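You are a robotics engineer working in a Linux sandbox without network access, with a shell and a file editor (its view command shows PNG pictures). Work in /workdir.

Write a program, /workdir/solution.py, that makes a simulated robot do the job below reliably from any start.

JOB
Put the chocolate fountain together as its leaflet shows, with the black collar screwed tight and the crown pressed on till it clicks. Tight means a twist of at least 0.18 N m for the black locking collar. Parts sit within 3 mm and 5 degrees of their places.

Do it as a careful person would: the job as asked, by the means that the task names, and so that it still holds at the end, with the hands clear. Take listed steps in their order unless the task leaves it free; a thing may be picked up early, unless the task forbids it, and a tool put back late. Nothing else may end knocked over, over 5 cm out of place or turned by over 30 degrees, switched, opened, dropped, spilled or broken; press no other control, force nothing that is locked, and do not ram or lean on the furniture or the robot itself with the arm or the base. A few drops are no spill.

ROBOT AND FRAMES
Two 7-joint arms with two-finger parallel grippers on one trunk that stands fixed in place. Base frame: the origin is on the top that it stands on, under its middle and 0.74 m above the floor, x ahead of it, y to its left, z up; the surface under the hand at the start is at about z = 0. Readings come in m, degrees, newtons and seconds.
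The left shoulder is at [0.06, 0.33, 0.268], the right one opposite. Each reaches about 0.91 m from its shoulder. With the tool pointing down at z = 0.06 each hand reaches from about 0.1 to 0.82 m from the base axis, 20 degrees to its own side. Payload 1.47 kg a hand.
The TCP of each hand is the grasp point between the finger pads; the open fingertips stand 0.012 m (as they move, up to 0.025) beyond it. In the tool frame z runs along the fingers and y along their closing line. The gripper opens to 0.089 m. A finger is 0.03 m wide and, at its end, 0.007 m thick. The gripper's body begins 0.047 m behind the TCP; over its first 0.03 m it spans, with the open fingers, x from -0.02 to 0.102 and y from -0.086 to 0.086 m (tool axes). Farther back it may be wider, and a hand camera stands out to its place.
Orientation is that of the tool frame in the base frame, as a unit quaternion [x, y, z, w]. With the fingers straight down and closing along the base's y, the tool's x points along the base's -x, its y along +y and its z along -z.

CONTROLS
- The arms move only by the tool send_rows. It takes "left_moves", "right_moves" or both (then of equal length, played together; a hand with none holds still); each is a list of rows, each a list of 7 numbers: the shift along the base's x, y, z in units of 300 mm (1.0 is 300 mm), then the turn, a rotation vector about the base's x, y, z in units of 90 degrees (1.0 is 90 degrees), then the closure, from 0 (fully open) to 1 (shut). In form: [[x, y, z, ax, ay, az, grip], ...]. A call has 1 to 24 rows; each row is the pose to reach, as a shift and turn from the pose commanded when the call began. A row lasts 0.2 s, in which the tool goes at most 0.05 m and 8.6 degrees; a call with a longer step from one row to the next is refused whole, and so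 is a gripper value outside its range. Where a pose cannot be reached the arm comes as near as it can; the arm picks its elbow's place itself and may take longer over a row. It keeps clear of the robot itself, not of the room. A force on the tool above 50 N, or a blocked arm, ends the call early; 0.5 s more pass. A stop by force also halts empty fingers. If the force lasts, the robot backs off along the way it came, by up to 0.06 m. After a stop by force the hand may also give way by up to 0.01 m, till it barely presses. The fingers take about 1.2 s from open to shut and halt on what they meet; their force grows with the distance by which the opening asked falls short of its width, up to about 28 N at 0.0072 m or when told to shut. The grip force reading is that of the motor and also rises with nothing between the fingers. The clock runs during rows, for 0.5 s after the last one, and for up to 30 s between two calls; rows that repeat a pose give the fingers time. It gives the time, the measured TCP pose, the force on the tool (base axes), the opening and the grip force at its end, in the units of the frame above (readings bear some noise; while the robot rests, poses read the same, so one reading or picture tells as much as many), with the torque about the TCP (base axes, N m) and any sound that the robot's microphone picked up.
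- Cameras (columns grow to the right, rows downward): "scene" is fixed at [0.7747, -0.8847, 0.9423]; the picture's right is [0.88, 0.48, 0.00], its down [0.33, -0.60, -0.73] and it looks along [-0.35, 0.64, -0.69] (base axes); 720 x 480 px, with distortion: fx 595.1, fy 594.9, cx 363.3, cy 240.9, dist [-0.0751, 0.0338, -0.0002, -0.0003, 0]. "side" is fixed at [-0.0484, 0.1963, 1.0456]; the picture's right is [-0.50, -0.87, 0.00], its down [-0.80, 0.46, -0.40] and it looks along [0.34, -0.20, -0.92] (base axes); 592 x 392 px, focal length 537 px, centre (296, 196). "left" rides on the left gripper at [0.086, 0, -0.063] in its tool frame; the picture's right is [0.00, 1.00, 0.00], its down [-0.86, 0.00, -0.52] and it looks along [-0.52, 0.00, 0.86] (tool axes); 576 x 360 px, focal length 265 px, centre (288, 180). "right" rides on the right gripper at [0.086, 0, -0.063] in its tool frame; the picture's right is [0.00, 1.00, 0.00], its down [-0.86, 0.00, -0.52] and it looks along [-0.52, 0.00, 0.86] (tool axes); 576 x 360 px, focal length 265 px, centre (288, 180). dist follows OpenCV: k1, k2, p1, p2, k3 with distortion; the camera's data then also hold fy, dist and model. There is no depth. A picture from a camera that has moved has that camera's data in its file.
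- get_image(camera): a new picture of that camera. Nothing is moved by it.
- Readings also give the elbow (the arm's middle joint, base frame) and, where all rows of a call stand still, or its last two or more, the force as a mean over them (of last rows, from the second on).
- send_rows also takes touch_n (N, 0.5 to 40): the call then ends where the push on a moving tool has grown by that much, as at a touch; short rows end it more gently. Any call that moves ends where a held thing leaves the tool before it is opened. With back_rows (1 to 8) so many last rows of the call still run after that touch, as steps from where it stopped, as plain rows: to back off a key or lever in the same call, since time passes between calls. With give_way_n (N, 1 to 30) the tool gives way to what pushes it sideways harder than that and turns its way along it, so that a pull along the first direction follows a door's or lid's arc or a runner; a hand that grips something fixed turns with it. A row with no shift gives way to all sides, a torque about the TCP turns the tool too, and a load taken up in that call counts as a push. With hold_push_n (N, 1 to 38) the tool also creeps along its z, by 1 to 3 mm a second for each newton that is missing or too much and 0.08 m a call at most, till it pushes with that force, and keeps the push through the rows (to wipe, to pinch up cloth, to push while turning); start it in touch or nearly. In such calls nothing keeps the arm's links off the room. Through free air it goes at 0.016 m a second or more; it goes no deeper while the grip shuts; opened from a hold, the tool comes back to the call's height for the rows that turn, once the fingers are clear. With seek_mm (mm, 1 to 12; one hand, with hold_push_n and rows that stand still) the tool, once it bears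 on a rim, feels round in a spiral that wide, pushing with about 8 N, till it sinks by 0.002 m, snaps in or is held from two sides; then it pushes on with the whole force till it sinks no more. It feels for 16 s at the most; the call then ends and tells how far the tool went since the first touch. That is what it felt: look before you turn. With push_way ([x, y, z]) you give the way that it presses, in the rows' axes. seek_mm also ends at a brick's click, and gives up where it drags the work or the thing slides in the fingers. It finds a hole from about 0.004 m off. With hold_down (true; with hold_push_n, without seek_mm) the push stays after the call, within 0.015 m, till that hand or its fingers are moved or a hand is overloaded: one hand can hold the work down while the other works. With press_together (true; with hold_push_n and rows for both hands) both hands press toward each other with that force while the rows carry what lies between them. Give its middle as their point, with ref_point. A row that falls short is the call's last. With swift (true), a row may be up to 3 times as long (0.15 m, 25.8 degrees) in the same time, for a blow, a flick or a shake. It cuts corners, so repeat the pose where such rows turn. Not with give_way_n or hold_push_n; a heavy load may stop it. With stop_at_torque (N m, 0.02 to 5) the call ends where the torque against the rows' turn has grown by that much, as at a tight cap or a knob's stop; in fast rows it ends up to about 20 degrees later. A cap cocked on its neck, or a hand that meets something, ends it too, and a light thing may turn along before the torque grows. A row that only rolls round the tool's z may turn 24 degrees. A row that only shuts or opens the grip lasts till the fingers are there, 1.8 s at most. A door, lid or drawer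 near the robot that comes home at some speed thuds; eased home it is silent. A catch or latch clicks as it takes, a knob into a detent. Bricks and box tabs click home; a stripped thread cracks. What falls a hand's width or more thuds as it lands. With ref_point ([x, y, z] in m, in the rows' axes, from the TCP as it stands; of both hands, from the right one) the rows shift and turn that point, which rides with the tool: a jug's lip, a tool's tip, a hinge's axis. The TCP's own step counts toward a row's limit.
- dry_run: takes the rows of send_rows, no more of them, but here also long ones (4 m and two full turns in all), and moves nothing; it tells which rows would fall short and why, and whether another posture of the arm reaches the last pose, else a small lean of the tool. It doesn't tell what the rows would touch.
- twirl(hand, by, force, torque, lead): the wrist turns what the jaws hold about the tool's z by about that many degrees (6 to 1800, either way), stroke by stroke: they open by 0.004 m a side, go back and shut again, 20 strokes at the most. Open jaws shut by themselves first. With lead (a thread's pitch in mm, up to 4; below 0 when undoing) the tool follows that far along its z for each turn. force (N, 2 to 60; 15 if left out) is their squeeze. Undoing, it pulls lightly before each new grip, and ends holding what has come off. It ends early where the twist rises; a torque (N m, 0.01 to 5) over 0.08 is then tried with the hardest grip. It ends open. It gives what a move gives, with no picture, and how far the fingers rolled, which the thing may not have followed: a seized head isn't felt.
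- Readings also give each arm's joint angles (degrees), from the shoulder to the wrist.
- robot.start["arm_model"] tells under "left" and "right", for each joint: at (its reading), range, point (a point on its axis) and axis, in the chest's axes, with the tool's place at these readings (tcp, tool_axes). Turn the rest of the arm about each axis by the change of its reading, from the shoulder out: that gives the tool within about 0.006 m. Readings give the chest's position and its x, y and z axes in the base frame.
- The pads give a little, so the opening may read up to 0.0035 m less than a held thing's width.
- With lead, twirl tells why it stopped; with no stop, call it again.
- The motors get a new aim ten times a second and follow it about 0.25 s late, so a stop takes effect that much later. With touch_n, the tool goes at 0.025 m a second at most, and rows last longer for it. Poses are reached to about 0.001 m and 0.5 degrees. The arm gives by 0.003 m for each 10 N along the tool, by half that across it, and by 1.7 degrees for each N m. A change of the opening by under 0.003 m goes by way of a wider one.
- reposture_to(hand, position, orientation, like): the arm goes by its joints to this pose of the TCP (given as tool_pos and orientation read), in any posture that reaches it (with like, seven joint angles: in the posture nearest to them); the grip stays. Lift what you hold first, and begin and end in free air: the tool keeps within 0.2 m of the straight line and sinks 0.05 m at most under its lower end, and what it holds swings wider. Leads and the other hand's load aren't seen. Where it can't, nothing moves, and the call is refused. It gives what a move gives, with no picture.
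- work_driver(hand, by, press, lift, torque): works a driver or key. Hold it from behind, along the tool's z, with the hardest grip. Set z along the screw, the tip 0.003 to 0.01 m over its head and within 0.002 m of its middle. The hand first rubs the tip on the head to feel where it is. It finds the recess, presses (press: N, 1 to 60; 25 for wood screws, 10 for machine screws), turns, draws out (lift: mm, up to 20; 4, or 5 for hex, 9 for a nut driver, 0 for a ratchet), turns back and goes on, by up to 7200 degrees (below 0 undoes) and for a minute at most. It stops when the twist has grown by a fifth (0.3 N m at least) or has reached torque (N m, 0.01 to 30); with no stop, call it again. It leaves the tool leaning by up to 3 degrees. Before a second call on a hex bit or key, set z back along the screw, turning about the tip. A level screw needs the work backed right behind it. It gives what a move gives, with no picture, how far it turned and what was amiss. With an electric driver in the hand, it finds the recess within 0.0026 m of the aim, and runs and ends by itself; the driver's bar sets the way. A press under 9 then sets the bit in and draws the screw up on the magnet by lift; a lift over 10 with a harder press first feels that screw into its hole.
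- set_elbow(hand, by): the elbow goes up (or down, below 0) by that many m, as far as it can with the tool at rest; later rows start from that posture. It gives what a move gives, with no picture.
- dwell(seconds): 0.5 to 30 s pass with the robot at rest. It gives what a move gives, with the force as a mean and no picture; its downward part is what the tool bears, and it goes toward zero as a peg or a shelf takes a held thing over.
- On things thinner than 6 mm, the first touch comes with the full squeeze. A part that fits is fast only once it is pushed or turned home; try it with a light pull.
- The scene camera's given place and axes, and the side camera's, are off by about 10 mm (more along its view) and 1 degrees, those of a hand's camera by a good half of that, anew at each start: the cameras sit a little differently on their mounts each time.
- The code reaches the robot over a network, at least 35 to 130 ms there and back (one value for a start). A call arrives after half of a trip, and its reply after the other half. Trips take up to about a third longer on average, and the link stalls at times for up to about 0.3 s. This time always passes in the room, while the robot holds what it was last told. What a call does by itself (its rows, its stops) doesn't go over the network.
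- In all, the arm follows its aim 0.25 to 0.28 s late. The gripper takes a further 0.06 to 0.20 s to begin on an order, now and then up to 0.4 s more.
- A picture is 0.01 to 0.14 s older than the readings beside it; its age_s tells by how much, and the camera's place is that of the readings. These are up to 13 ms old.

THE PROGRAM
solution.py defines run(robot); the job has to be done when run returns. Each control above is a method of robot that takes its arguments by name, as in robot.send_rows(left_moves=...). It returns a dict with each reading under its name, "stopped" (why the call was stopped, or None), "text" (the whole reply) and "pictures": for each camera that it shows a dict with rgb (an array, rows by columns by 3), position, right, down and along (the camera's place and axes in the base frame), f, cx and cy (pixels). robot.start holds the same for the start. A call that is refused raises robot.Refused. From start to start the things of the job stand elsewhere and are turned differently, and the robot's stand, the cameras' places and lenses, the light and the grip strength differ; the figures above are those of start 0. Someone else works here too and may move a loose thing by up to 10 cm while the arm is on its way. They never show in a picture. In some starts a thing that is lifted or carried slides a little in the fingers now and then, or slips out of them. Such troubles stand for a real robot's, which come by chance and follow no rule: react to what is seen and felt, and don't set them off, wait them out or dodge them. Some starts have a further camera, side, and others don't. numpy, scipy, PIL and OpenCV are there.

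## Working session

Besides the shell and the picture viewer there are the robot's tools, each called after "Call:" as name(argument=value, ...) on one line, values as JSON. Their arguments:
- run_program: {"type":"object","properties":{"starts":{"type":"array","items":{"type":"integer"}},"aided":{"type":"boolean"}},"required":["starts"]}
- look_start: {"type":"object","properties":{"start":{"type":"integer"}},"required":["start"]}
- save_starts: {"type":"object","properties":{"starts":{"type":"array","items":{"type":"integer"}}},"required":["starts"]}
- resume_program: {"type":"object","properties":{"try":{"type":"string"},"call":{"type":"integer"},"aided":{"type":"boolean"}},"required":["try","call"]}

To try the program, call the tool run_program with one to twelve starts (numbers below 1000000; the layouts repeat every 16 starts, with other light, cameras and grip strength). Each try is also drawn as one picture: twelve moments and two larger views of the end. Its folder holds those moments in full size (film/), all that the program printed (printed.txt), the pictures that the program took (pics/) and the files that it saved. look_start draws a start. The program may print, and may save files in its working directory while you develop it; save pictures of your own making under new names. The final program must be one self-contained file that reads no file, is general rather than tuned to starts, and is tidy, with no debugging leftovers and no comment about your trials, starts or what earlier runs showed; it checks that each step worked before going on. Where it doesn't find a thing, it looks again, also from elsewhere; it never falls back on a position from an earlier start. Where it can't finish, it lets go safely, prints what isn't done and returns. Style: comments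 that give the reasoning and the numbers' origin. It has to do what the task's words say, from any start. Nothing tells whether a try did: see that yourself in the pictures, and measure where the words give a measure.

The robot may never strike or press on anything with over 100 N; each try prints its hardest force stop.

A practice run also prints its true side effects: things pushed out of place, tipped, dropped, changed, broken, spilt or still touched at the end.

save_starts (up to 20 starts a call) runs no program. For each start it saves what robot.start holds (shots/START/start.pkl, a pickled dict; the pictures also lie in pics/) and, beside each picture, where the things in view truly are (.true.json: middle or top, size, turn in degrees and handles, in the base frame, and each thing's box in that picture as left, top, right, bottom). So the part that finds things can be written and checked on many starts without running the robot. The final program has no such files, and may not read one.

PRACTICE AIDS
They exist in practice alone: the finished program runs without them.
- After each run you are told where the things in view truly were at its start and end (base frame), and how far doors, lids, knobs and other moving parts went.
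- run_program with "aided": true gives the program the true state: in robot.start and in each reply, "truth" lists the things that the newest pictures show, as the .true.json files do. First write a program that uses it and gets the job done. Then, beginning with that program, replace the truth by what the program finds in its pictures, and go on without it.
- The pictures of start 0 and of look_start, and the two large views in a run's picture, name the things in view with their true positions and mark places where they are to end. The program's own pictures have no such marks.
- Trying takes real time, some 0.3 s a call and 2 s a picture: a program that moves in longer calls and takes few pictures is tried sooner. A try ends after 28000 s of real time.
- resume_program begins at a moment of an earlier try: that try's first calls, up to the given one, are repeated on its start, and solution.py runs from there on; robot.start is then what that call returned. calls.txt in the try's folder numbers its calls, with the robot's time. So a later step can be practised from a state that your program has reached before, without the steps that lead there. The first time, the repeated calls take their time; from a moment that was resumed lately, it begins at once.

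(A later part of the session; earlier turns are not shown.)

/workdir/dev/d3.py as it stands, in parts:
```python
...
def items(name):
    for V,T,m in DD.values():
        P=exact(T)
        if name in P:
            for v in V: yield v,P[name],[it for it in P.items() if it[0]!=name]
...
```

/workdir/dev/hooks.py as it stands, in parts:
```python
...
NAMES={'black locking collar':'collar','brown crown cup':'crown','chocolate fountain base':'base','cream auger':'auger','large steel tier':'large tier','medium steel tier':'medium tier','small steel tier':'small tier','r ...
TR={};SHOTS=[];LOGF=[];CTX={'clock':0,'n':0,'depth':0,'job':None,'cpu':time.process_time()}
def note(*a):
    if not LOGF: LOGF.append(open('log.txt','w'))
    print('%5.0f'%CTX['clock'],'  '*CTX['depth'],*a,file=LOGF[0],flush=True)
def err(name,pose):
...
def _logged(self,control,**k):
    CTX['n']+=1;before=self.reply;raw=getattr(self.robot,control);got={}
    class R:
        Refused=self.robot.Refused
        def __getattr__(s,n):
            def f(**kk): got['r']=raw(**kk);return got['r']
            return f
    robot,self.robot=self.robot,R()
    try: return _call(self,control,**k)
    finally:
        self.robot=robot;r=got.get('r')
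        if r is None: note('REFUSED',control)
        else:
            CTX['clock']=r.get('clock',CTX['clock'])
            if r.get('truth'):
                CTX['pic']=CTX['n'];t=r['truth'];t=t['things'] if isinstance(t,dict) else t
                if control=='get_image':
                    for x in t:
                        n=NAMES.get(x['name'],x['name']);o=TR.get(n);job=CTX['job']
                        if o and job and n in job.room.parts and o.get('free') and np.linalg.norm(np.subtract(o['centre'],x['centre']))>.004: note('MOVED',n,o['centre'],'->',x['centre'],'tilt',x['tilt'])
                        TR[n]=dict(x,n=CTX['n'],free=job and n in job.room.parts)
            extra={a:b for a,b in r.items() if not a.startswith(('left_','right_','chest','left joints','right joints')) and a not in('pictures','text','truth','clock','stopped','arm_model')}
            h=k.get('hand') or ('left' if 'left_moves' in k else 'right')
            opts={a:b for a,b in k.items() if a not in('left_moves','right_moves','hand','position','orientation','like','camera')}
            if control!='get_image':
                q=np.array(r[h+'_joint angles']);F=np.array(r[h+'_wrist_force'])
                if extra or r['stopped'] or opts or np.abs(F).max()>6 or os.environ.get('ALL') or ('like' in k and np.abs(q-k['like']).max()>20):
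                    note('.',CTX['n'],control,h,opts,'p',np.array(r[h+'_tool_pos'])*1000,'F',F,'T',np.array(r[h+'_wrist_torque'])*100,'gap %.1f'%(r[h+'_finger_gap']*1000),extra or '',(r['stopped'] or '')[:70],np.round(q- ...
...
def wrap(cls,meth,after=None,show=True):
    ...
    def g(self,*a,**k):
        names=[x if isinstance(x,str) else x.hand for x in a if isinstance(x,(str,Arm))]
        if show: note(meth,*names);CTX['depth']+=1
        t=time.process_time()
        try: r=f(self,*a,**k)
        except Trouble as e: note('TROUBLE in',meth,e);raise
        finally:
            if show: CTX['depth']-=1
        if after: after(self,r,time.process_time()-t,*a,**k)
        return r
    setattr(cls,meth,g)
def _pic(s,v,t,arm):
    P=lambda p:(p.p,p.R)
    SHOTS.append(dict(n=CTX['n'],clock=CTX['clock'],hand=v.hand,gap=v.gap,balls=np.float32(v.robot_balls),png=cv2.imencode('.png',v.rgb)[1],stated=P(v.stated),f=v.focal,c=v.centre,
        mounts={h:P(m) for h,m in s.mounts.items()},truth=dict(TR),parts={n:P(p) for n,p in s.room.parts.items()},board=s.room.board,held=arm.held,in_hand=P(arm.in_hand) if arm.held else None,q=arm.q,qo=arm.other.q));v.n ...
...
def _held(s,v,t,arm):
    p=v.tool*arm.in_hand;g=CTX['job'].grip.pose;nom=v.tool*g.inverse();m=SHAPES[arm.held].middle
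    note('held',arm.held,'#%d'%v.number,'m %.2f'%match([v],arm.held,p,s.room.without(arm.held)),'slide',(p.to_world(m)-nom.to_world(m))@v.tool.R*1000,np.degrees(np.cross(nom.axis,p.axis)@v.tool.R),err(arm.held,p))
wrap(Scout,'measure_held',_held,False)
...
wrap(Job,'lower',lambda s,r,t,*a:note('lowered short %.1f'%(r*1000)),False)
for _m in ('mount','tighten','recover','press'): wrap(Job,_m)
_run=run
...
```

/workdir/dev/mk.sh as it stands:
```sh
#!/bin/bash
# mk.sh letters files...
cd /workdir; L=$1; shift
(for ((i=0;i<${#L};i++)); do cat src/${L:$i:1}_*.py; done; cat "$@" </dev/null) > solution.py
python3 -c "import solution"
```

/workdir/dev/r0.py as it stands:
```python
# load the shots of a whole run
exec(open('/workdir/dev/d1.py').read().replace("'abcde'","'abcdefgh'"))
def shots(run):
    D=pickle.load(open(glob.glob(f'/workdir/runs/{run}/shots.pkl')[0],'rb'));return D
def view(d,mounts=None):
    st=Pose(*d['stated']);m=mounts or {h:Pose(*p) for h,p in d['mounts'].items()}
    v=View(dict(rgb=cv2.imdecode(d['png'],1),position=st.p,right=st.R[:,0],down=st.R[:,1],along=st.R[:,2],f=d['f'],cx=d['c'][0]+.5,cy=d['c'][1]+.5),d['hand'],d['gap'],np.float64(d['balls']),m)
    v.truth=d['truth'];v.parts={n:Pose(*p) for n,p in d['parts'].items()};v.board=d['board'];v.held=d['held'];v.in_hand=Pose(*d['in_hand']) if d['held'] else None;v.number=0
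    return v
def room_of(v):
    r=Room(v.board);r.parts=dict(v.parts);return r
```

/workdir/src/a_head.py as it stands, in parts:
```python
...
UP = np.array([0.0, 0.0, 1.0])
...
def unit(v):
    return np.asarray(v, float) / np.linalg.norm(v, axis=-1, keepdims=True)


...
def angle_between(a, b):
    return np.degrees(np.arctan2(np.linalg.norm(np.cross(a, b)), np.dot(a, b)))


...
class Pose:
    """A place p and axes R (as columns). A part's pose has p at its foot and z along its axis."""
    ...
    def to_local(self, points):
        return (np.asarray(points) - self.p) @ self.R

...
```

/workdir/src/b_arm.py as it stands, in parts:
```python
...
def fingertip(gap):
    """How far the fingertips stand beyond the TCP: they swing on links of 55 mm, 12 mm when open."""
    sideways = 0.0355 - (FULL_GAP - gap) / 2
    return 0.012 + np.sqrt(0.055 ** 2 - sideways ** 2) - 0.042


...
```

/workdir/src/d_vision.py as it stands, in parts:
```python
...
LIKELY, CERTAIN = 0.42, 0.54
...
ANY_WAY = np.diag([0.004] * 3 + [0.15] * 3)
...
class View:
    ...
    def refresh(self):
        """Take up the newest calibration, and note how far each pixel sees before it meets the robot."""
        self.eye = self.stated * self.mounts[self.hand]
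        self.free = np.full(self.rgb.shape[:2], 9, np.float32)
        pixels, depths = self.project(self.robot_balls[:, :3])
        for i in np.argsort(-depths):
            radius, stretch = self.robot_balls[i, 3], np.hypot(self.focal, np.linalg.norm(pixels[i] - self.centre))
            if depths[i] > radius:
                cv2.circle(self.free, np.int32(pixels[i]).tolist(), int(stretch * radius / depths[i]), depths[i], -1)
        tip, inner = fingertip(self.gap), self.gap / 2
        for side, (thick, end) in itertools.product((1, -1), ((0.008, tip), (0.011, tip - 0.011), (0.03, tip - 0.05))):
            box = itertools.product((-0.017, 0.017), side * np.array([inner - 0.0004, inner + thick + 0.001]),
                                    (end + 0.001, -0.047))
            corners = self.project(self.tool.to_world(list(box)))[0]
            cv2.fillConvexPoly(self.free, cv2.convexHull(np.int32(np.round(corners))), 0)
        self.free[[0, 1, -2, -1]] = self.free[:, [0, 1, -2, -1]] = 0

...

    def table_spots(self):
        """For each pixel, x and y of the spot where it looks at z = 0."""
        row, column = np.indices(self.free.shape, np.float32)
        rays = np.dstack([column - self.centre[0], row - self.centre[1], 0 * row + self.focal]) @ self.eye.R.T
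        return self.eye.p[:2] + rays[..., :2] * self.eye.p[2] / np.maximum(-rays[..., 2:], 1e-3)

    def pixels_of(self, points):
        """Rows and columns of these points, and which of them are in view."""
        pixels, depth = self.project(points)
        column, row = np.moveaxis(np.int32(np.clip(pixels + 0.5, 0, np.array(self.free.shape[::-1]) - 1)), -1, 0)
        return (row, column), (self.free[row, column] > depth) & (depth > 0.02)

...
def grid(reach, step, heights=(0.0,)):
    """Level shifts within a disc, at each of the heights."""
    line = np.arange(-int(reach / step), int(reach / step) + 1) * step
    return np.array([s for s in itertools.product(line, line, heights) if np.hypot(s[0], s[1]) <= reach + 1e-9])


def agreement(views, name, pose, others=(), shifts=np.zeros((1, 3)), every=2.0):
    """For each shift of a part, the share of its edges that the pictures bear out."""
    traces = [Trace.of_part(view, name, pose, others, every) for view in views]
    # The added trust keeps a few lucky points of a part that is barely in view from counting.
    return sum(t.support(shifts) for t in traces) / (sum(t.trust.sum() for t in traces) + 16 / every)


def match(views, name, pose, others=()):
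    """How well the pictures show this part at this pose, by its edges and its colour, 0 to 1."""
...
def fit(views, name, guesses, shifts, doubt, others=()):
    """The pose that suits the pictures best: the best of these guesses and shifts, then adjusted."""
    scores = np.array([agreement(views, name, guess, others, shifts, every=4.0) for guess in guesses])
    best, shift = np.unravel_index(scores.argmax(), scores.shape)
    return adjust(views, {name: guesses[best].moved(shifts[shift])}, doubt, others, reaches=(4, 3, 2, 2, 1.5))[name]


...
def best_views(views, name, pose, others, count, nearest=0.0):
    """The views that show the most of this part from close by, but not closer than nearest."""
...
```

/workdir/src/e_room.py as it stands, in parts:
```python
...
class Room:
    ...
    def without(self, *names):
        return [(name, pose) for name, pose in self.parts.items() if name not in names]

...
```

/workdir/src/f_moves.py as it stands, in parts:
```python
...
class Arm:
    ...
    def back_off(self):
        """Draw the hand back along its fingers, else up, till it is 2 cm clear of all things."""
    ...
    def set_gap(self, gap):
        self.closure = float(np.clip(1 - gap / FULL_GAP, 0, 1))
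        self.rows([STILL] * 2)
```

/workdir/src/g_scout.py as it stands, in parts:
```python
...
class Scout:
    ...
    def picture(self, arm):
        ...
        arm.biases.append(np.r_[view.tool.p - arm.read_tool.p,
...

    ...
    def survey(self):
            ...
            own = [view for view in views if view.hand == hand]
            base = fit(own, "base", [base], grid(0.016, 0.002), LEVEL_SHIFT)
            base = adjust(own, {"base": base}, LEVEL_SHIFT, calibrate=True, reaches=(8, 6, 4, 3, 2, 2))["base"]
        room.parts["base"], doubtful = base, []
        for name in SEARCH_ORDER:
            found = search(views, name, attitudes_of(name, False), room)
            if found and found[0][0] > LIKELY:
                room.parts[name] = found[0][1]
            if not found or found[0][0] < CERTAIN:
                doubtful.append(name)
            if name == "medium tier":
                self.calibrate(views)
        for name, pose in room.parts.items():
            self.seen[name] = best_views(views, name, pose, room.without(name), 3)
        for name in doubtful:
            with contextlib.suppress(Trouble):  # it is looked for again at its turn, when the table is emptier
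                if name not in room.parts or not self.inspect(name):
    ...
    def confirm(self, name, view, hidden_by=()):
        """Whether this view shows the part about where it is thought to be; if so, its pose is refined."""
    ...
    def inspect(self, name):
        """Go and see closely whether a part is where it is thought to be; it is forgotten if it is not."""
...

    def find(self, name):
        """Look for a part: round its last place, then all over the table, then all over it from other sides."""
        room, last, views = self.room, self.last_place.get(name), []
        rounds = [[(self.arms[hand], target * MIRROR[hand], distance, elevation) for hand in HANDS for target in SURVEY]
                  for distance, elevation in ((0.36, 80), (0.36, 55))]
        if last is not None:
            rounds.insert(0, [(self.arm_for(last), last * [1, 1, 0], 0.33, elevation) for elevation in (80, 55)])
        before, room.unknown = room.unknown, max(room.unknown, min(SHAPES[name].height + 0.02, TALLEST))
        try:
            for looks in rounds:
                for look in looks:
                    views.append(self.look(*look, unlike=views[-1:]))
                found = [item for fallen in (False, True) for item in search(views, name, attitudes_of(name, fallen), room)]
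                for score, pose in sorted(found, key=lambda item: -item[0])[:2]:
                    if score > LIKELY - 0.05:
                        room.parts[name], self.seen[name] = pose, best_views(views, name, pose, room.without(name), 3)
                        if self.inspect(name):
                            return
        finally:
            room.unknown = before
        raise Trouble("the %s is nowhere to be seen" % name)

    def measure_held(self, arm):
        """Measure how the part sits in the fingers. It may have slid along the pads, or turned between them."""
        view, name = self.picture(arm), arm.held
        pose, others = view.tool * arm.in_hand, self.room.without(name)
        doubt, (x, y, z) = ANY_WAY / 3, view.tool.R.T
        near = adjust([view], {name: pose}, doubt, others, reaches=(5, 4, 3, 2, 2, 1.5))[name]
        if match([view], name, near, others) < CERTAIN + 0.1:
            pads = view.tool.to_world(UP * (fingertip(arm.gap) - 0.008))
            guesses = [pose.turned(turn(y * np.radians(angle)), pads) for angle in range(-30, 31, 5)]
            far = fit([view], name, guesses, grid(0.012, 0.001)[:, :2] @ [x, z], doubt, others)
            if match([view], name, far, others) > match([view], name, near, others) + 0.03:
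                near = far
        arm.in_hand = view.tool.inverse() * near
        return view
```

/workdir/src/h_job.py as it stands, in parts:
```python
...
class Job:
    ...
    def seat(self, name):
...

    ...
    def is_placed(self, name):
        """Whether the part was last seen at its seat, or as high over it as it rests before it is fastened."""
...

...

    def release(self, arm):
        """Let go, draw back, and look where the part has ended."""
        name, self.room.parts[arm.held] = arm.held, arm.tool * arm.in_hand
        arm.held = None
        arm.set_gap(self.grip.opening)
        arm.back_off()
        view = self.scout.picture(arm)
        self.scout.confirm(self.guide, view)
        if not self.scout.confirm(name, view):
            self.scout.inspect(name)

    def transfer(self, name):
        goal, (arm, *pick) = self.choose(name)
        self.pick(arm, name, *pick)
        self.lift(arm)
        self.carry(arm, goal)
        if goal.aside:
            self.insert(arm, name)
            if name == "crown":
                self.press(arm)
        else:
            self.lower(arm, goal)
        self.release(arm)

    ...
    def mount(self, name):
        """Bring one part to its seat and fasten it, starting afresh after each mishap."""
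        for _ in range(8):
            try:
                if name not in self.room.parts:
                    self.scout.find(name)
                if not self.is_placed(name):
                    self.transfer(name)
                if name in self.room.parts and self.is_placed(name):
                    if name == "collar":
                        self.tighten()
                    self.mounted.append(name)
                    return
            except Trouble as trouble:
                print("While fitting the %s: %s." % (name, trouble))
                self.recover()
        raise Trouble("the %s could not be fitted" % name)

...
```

View /workdir/dev/v.png

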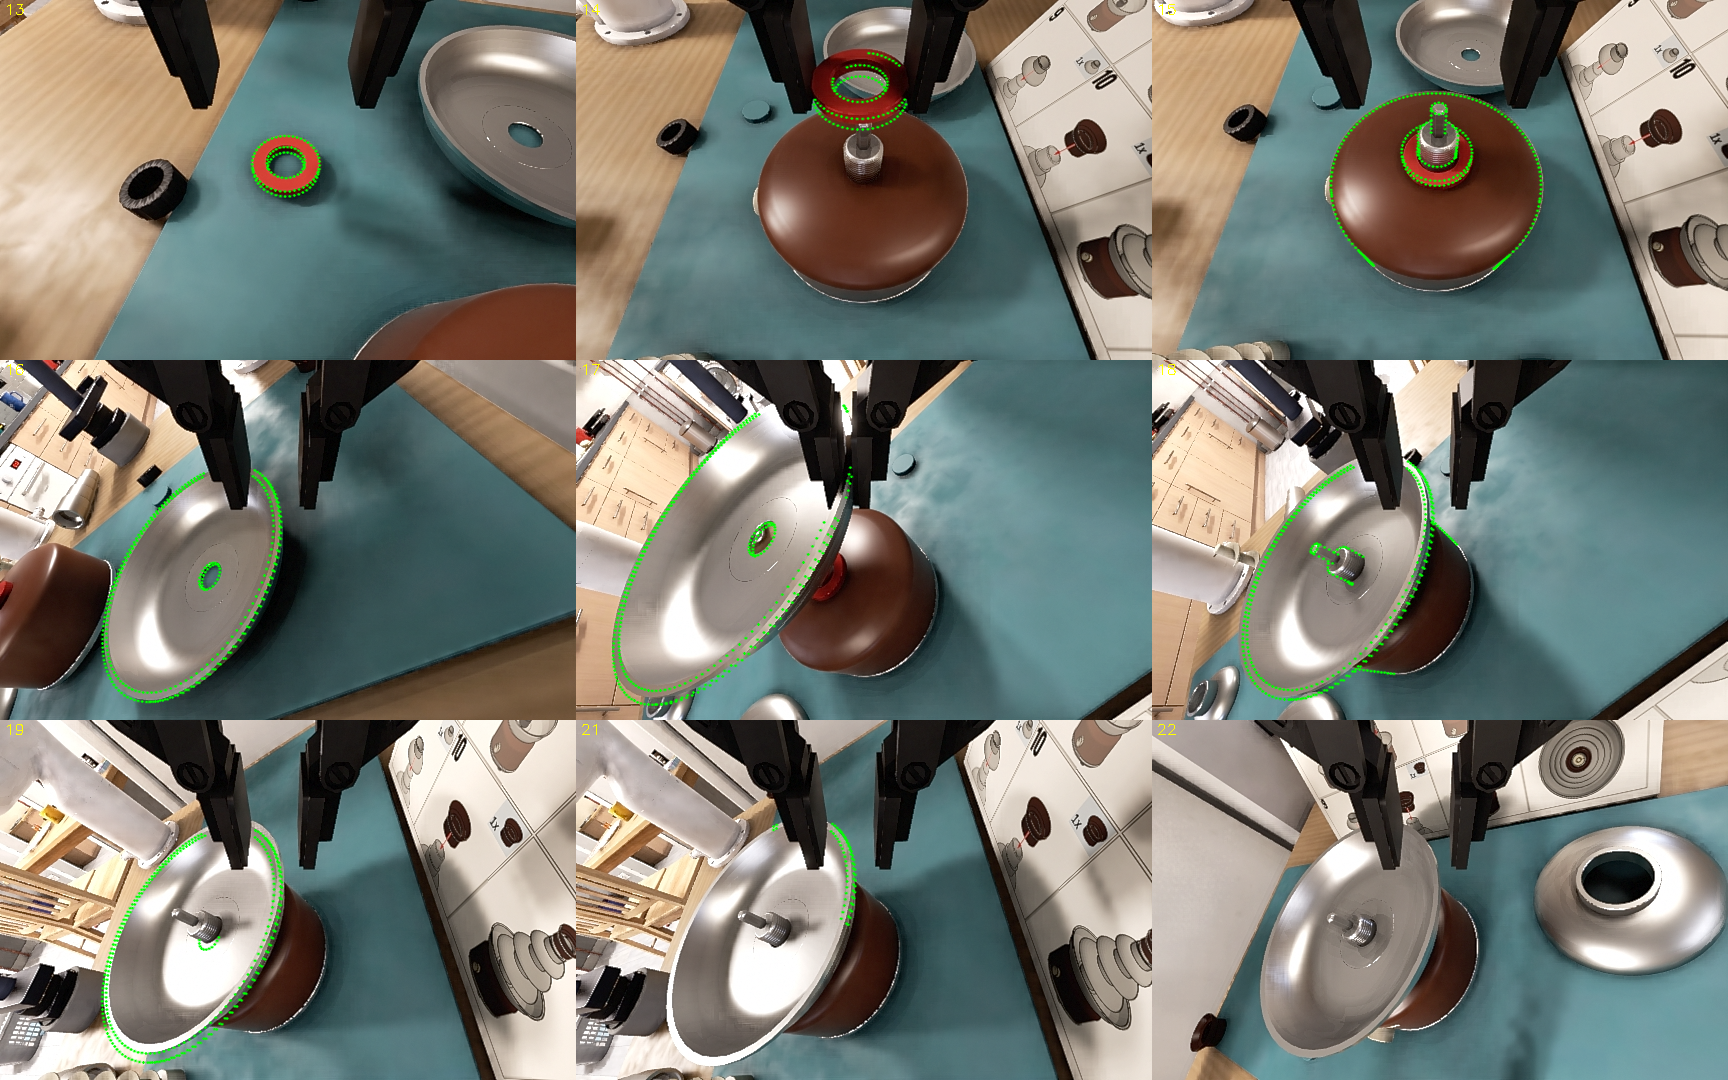

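```bash
cd /workdir && python3 - <<'E'
s=open('src/d_vision.py').read()
old=s[s.index("        self.free = np.full(self.rgb.shape[:2], 9, np.float32)"):s.index("        tip, inner = fingertip(self.gap), self.gap / 2\n        for side, (thick, end)")]
new='''        rays, centres = unit(self.rays(4)), self.eye.to_local(self.robot_balls[:, :3])
        along = np.float32(rays) @ np.float32(centres.T)
        meets = along > np.sqrt(np.maximum((centres ** 2).sum(1) - self.robot_balls[:, 3] ** 2, 1))
        meets = along > np.sqrt(np.abs((centres ** 2).sum(1) - self.robot_balls[:, 3] ** 2))
        self.free = np.float32(np.where(meets, along, 9).min(-1) * rays[..., 2]).repeat(4, 0).repeat(4, 1)
'''.replace("        meets = along > np.sqrt(np.maximum((centres ** 2).sum(1) - self.robot_balls[:, 3] ** 2, 1))\n","")
s=s.replace(old,new)
old=s[s.index("    def table_spots(self):"):s.index("    def pixels_of(")]
new='''    def rays(self, every):
        """The rays through the middles of squares of so many pixels, in the camera's frame."""
        row, column = np.indices(np.array(self.rgb.shape[:2]) // every) * every + (every - 1) / 2
        return np.dstack([column - self.centre[0], row - self.centre[1], 0 * row + self.focal])

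    def table_spots(self):
        """For each pixel, x and y of the spot where it looks at z = 0."""
        rays = self.rays(1) @ self.eye.R.T
        return self.eye.p[:2] + rays[..., :2] * self.eye.p[2] / np.maximum(-rays[..., 2:], 1e-3)

'''
s=s.replace(old,new)
open('src/d_vision.py','w').write(s)
s=open('src/g_scout.py').read()
s=s.replace("if not found or found[0][0] < CERTAIN:","if not found or found[0][0] < (LIKELY + CERTAIN) / 2:")
s=s.replace('''    def find(self, name):
        """Look for a part: round its last place, then all over the table, then all over it from other sides."""
''','''    def find(self, name, seat=None):
        """Look for a part: round its last place, then all over the table, then all over it from other sides.

        With the pose of its seat, it is also looked for on its way down there.
        """
''')
s=s.replace('''                for score, pose in sorted(found''','''                if seat:
                    near = best_views(views, name, seat, room.without(name), 3)
                    pose = fit(near, name, [seat], grid(0.002, 0.002, np.arange(0, 0.14, 0.002)), ANY_WAY, room.without(name))
                    found.append((match(near, name, pose, room.without(name)), pose))
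                for score, pose in sorted(found''')
s=s.replace('''        if match([view], name, near, others) < CERTAIN + 0.1:''','''        if agreement([view], name, near, others)[0] < 0.7:''')
s=s.replace('''            if match([view], name, far, others) > match([view], name, near, others) + 0.03:''','''            if agreement([view], name, far, others)[0] > agreement([view], name, near, others)[0] + 0.03:''')
open('src/g_scout.py','w').write(s)
s=open('src/h_job.py').read()
old=s[s.index('    def release('):s.index('    def transfer(')]
new='''    def release(self, arm, goal):
        """Let go, draw back, and look where the part has ended; in doubt, look from another side too."""
        name, arm.held = arm.held, None
        self.room.parts[name] = goal.pose
        arm.set_gap(self.grip.opening)
        arm.back_off()
        view = self.scout.picture(arm)
        self.scout.confirm(self.guide, view)
        if not self.scout.confirm(name, view) or (goal.aside and not self.is_placed(name)):
            self.scout.inspect(name)

'''
s=s.replace(old,new).replace("self.release(arm)","self.release(arm, goal)").replace("self.scout.find(name)","self.scout.find(name, self.seat(name))")
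open('src/h_job.py','w').write(s)
s=open('dev/hooks.py').read()
s=s.replace("print('%5.0f'%CTX['clock'],","print('%4.0f %4.0f'%(CTX['clock'],time.time()-CTX['t0']),").replace("'cpu':time.process_time()}","'cpu':time.process_time(),'t0':time.time(),'trouble':0}")
s=s.replace("'m %.2f'%match([v],arm.held,p,s.room.without(arm.held))","'a %.2f'%agreement([v],arm.held,p,s.room.without(arm.held))[0]")
s=s.replace("extra={a:b for a,b in r.items() if not a.startswith(('left_',","extra={a:b for a,b in r.items() if not a.startswith(('stopped in','left_',")
s=s.replace("def _pic(s,v,t,arm):\n","def _pic(s,v,t,arm):\n    if len(SHOTS)>85 or CTX['trouble']>5: raise RuntimeError('dev limit')\n")
s=s.replace("except Trouble as e: note('TROUBLE in',meth,e);raise","except Trouble as e: note('TROUBLE in',meth,e);CTX['trouble']+=3*(meth=='find');raise")
s=s.replace("for _m in ('mount','tighten','recover','press'): wrap(Job,_m)","for _m in ('mount','tighten','press'): wrap(Job,_m)\nwrap(Job,'recover',lambda s,r,t:CTX.update(trouble=CTX['trouble']+1))")
open('dev/hooks.py','w').write(s)
E
dev/mk.sh abcdefgh dev/hooks.py; cat > dev/r3.py <<'E'
exec(open('/workdir/dev/r0.py').read())
D=shots('017_start0')
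for i,n,z in ((18,'basin',.09),(19,'basin',.09),(21,'basin',.09),(22,'basin',.09),(15,'ring',.084)):
    t=time.time();v=view(D[i]);t=time.time()-t;o=room_of(v).without(n);p=fit([v],n,[Pose((.385,.002,z))],grid(.007,.001),ANY_WAY,o)
    print(i,(v.free>0.5).mean(),p.p*1000,angle_between(p.axis,UP),match([v],n,p,o),t)
E
python3 dev/r3.py
```

```text
18 0.846875 [384.81   2.26  88.74] 0.304958518541422 0.6034916732260509 1.0814454555511475
19 0.8068335262345679 [384.71   2.88  88.98] 0.10329708915030687 0.6840272070437365 0.0383455753326416
21 0.806370563271605 [384.29   1.87  88.97] 0.15151616531061865 0.6964246538103445 0.5187788009643555
22 0.8715518904320988 [384.64   1.99  88.82] 0.2243949936266019 0.6478684711364087 0.03623008728027344
15 0.8940345293209877 [385.29   0.57  84.49] 0.11879445757928504 0.609972307358334 0.03329658508300781
```

Call:
run_program(starts=[0,3], aided=true)

```text
start 0: the program ran to its end; ended at 1024 s after 445 calls; force stops 0; side effects: choc crown is still touched; picture: runs/018_start0/film.png
truly, at the start (base frame, m): red sealing ring middle [0.27, 0.127, 0.019], turned -90.0 degrees; steel chocolate basin middle [0.43, 0.202, 0.026], turned -90.0 degrees; cream auger middle [0.275, -0.108, 0.073], turned -90.0 degrees; stepped steel tower middle [0.075, -0.118, 0.021], turned 91.0 degrees; large steel tier middle [0.45, -0.173, 0.025], turned -90.0 degrees; medium steel tier middle [0.445, -0.326, 0.024], turned -90.0 degrees; small steel tier middle [0.3, -0.313, 0.023], turned -90.0 degrees; black locking collar middle [0.195, 0.092, 0.012], turned 161.0 degrees; brown crown cup middle [0.231, 0.368, 0.021], turned -109.0 degrees; chocolate fountain base middle [0.38, 0.002, 0.069], turned -90.0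 degrees; chocolate fountain leaflet middle [0.644, 0.002, 0.133], turned -90.0 degrees; teal fountain board middle [0.375, 0.002, 0.011], turned -90.0 degrees
truly, at the end (base frame, m): red sealing ring middle [0.385, 0.002, 0.087], turned -120.0 degrees; steel chocolate basin middle [0.385, 0.001, 0.106], turned -92.0 degrees; cream auger middle [0.385, 0.002, 0.173], turned -87.0 degrees; stepped steel tower middle [0.384, 0.001, 0.168], turned -28.0 degrees; large steel tier middle [0.385, 0.001, 0.138], turned -106.0 degrees; medium steel tier middle [0.385, 0.001, 0.177], turned -123.0 degrees; small steel tier middle [0.384, 0.001, 0.212], turned -108.0 degrees; black locking collar middle [0.385, 0.002, 0.1], turned 86.0 degrees; brown crown cup middle [0.384, 0.001, 0.243], turned -120.0 degrees; chocolate fountain base middle [0.38, 0.002, 0.069], turned -90.0 degrees; teal fountain board middle [0.375, 0.002, 0.011], turned -90.0 degrees; chocolate fountain leaflet middle [0.644, 0.002, 0.133], turned -90.0 degrees
While fitting the crown: the crown is not where it was.
While fitting the crown: neither arm can take the crown from where it lies.
While fitting the crown: neither arm can take the crown from where it lies.
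While fitting the crown: neither arm can take the crown from where it lies.
CRASH

start 3: the program ran to its end; ended at 180 s after 74 calls; force stops 0; side effects: choc seal is still touched; picture: runs/018_start3/film.png
truly, at the start (base frame, m): red sealing ring middle [0.27, 0.127, 0.019], turned -90.0 degrees; steel chocolate basin middle [0.43, 0.202, 0.026], turned -90.0 degrees; cream auger middle [0.275, -0.108, 0.073], turned -90.0 degrees; stepped steel tower middle [0.212, -0.014, 0.084], turned 3.0 degrees; large steel tier middle [0.45, -0.173, 0.025], turned -90.0 degrees; medium steel tier middle [0.445, -0.326, 0.024], turned -90.0 degrees; small steel tier middle [0.195, -0.189, 0.021], turned -90.0 degrees; black locking collar middle [0.125, 0.075, 0.008], turned -129.0 degrees; brown crown cup middle [0.203, 0.355, 0.019], turned 119.0 degrees; chocolate fountain base middle [0.38, 0.002, 0.069], turned -90.0 degrees; teal fountain board middle [0.375, 0.002, 0.011], turned -90.0 degrees; chocolate fountain leaflet middle [0.644, 0.002, 0.133], turned -90.0 degrees
truly, at the end (base frame, m): red sealing ring middle [0.385, 0.001, 0.152], turned -108.0 degrees; steel chocolate basin middle [0.43, 0.202, 0.026], turned -90.0 degrees; cream auger middle [0.275, -0.108, 0.073], turned -90.0 degrees; stepped steel tower middle [0.212, -0.014, 0.084], turned 3.0 degrees; large steel tier middle [0.45, -0.173, 0.025], turned -90.0 degrees; medium steel tier middle [0.445, -0.326, 0.024], turned -90.0 degrees; small steel tier middle [0.195, -0.189, 0.02], turned -90.0 degrees; black locking collar middle [0.125, 0.075, 0.008], turned -129.0 degrees; brown crown cup middle [0.203, 0.355, 0.019], turned 119.0 degrees; chocolate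 fountain base middle [0.378, 0.0, 0.069], turned -89.0 degrees; teal fountain board middle [0.375, 0.002, 0.011], turned -90.0 degrees; chocolate fountain leaflet middle [0.644, 0.002, 0.133], turned -90.0 degrees
While fitting the ring: the ring does not go down.
Not done, as the right arm finds no free way: ring, basin, collar, auger, tower, large tier, medium tier, small tier, crown.
```

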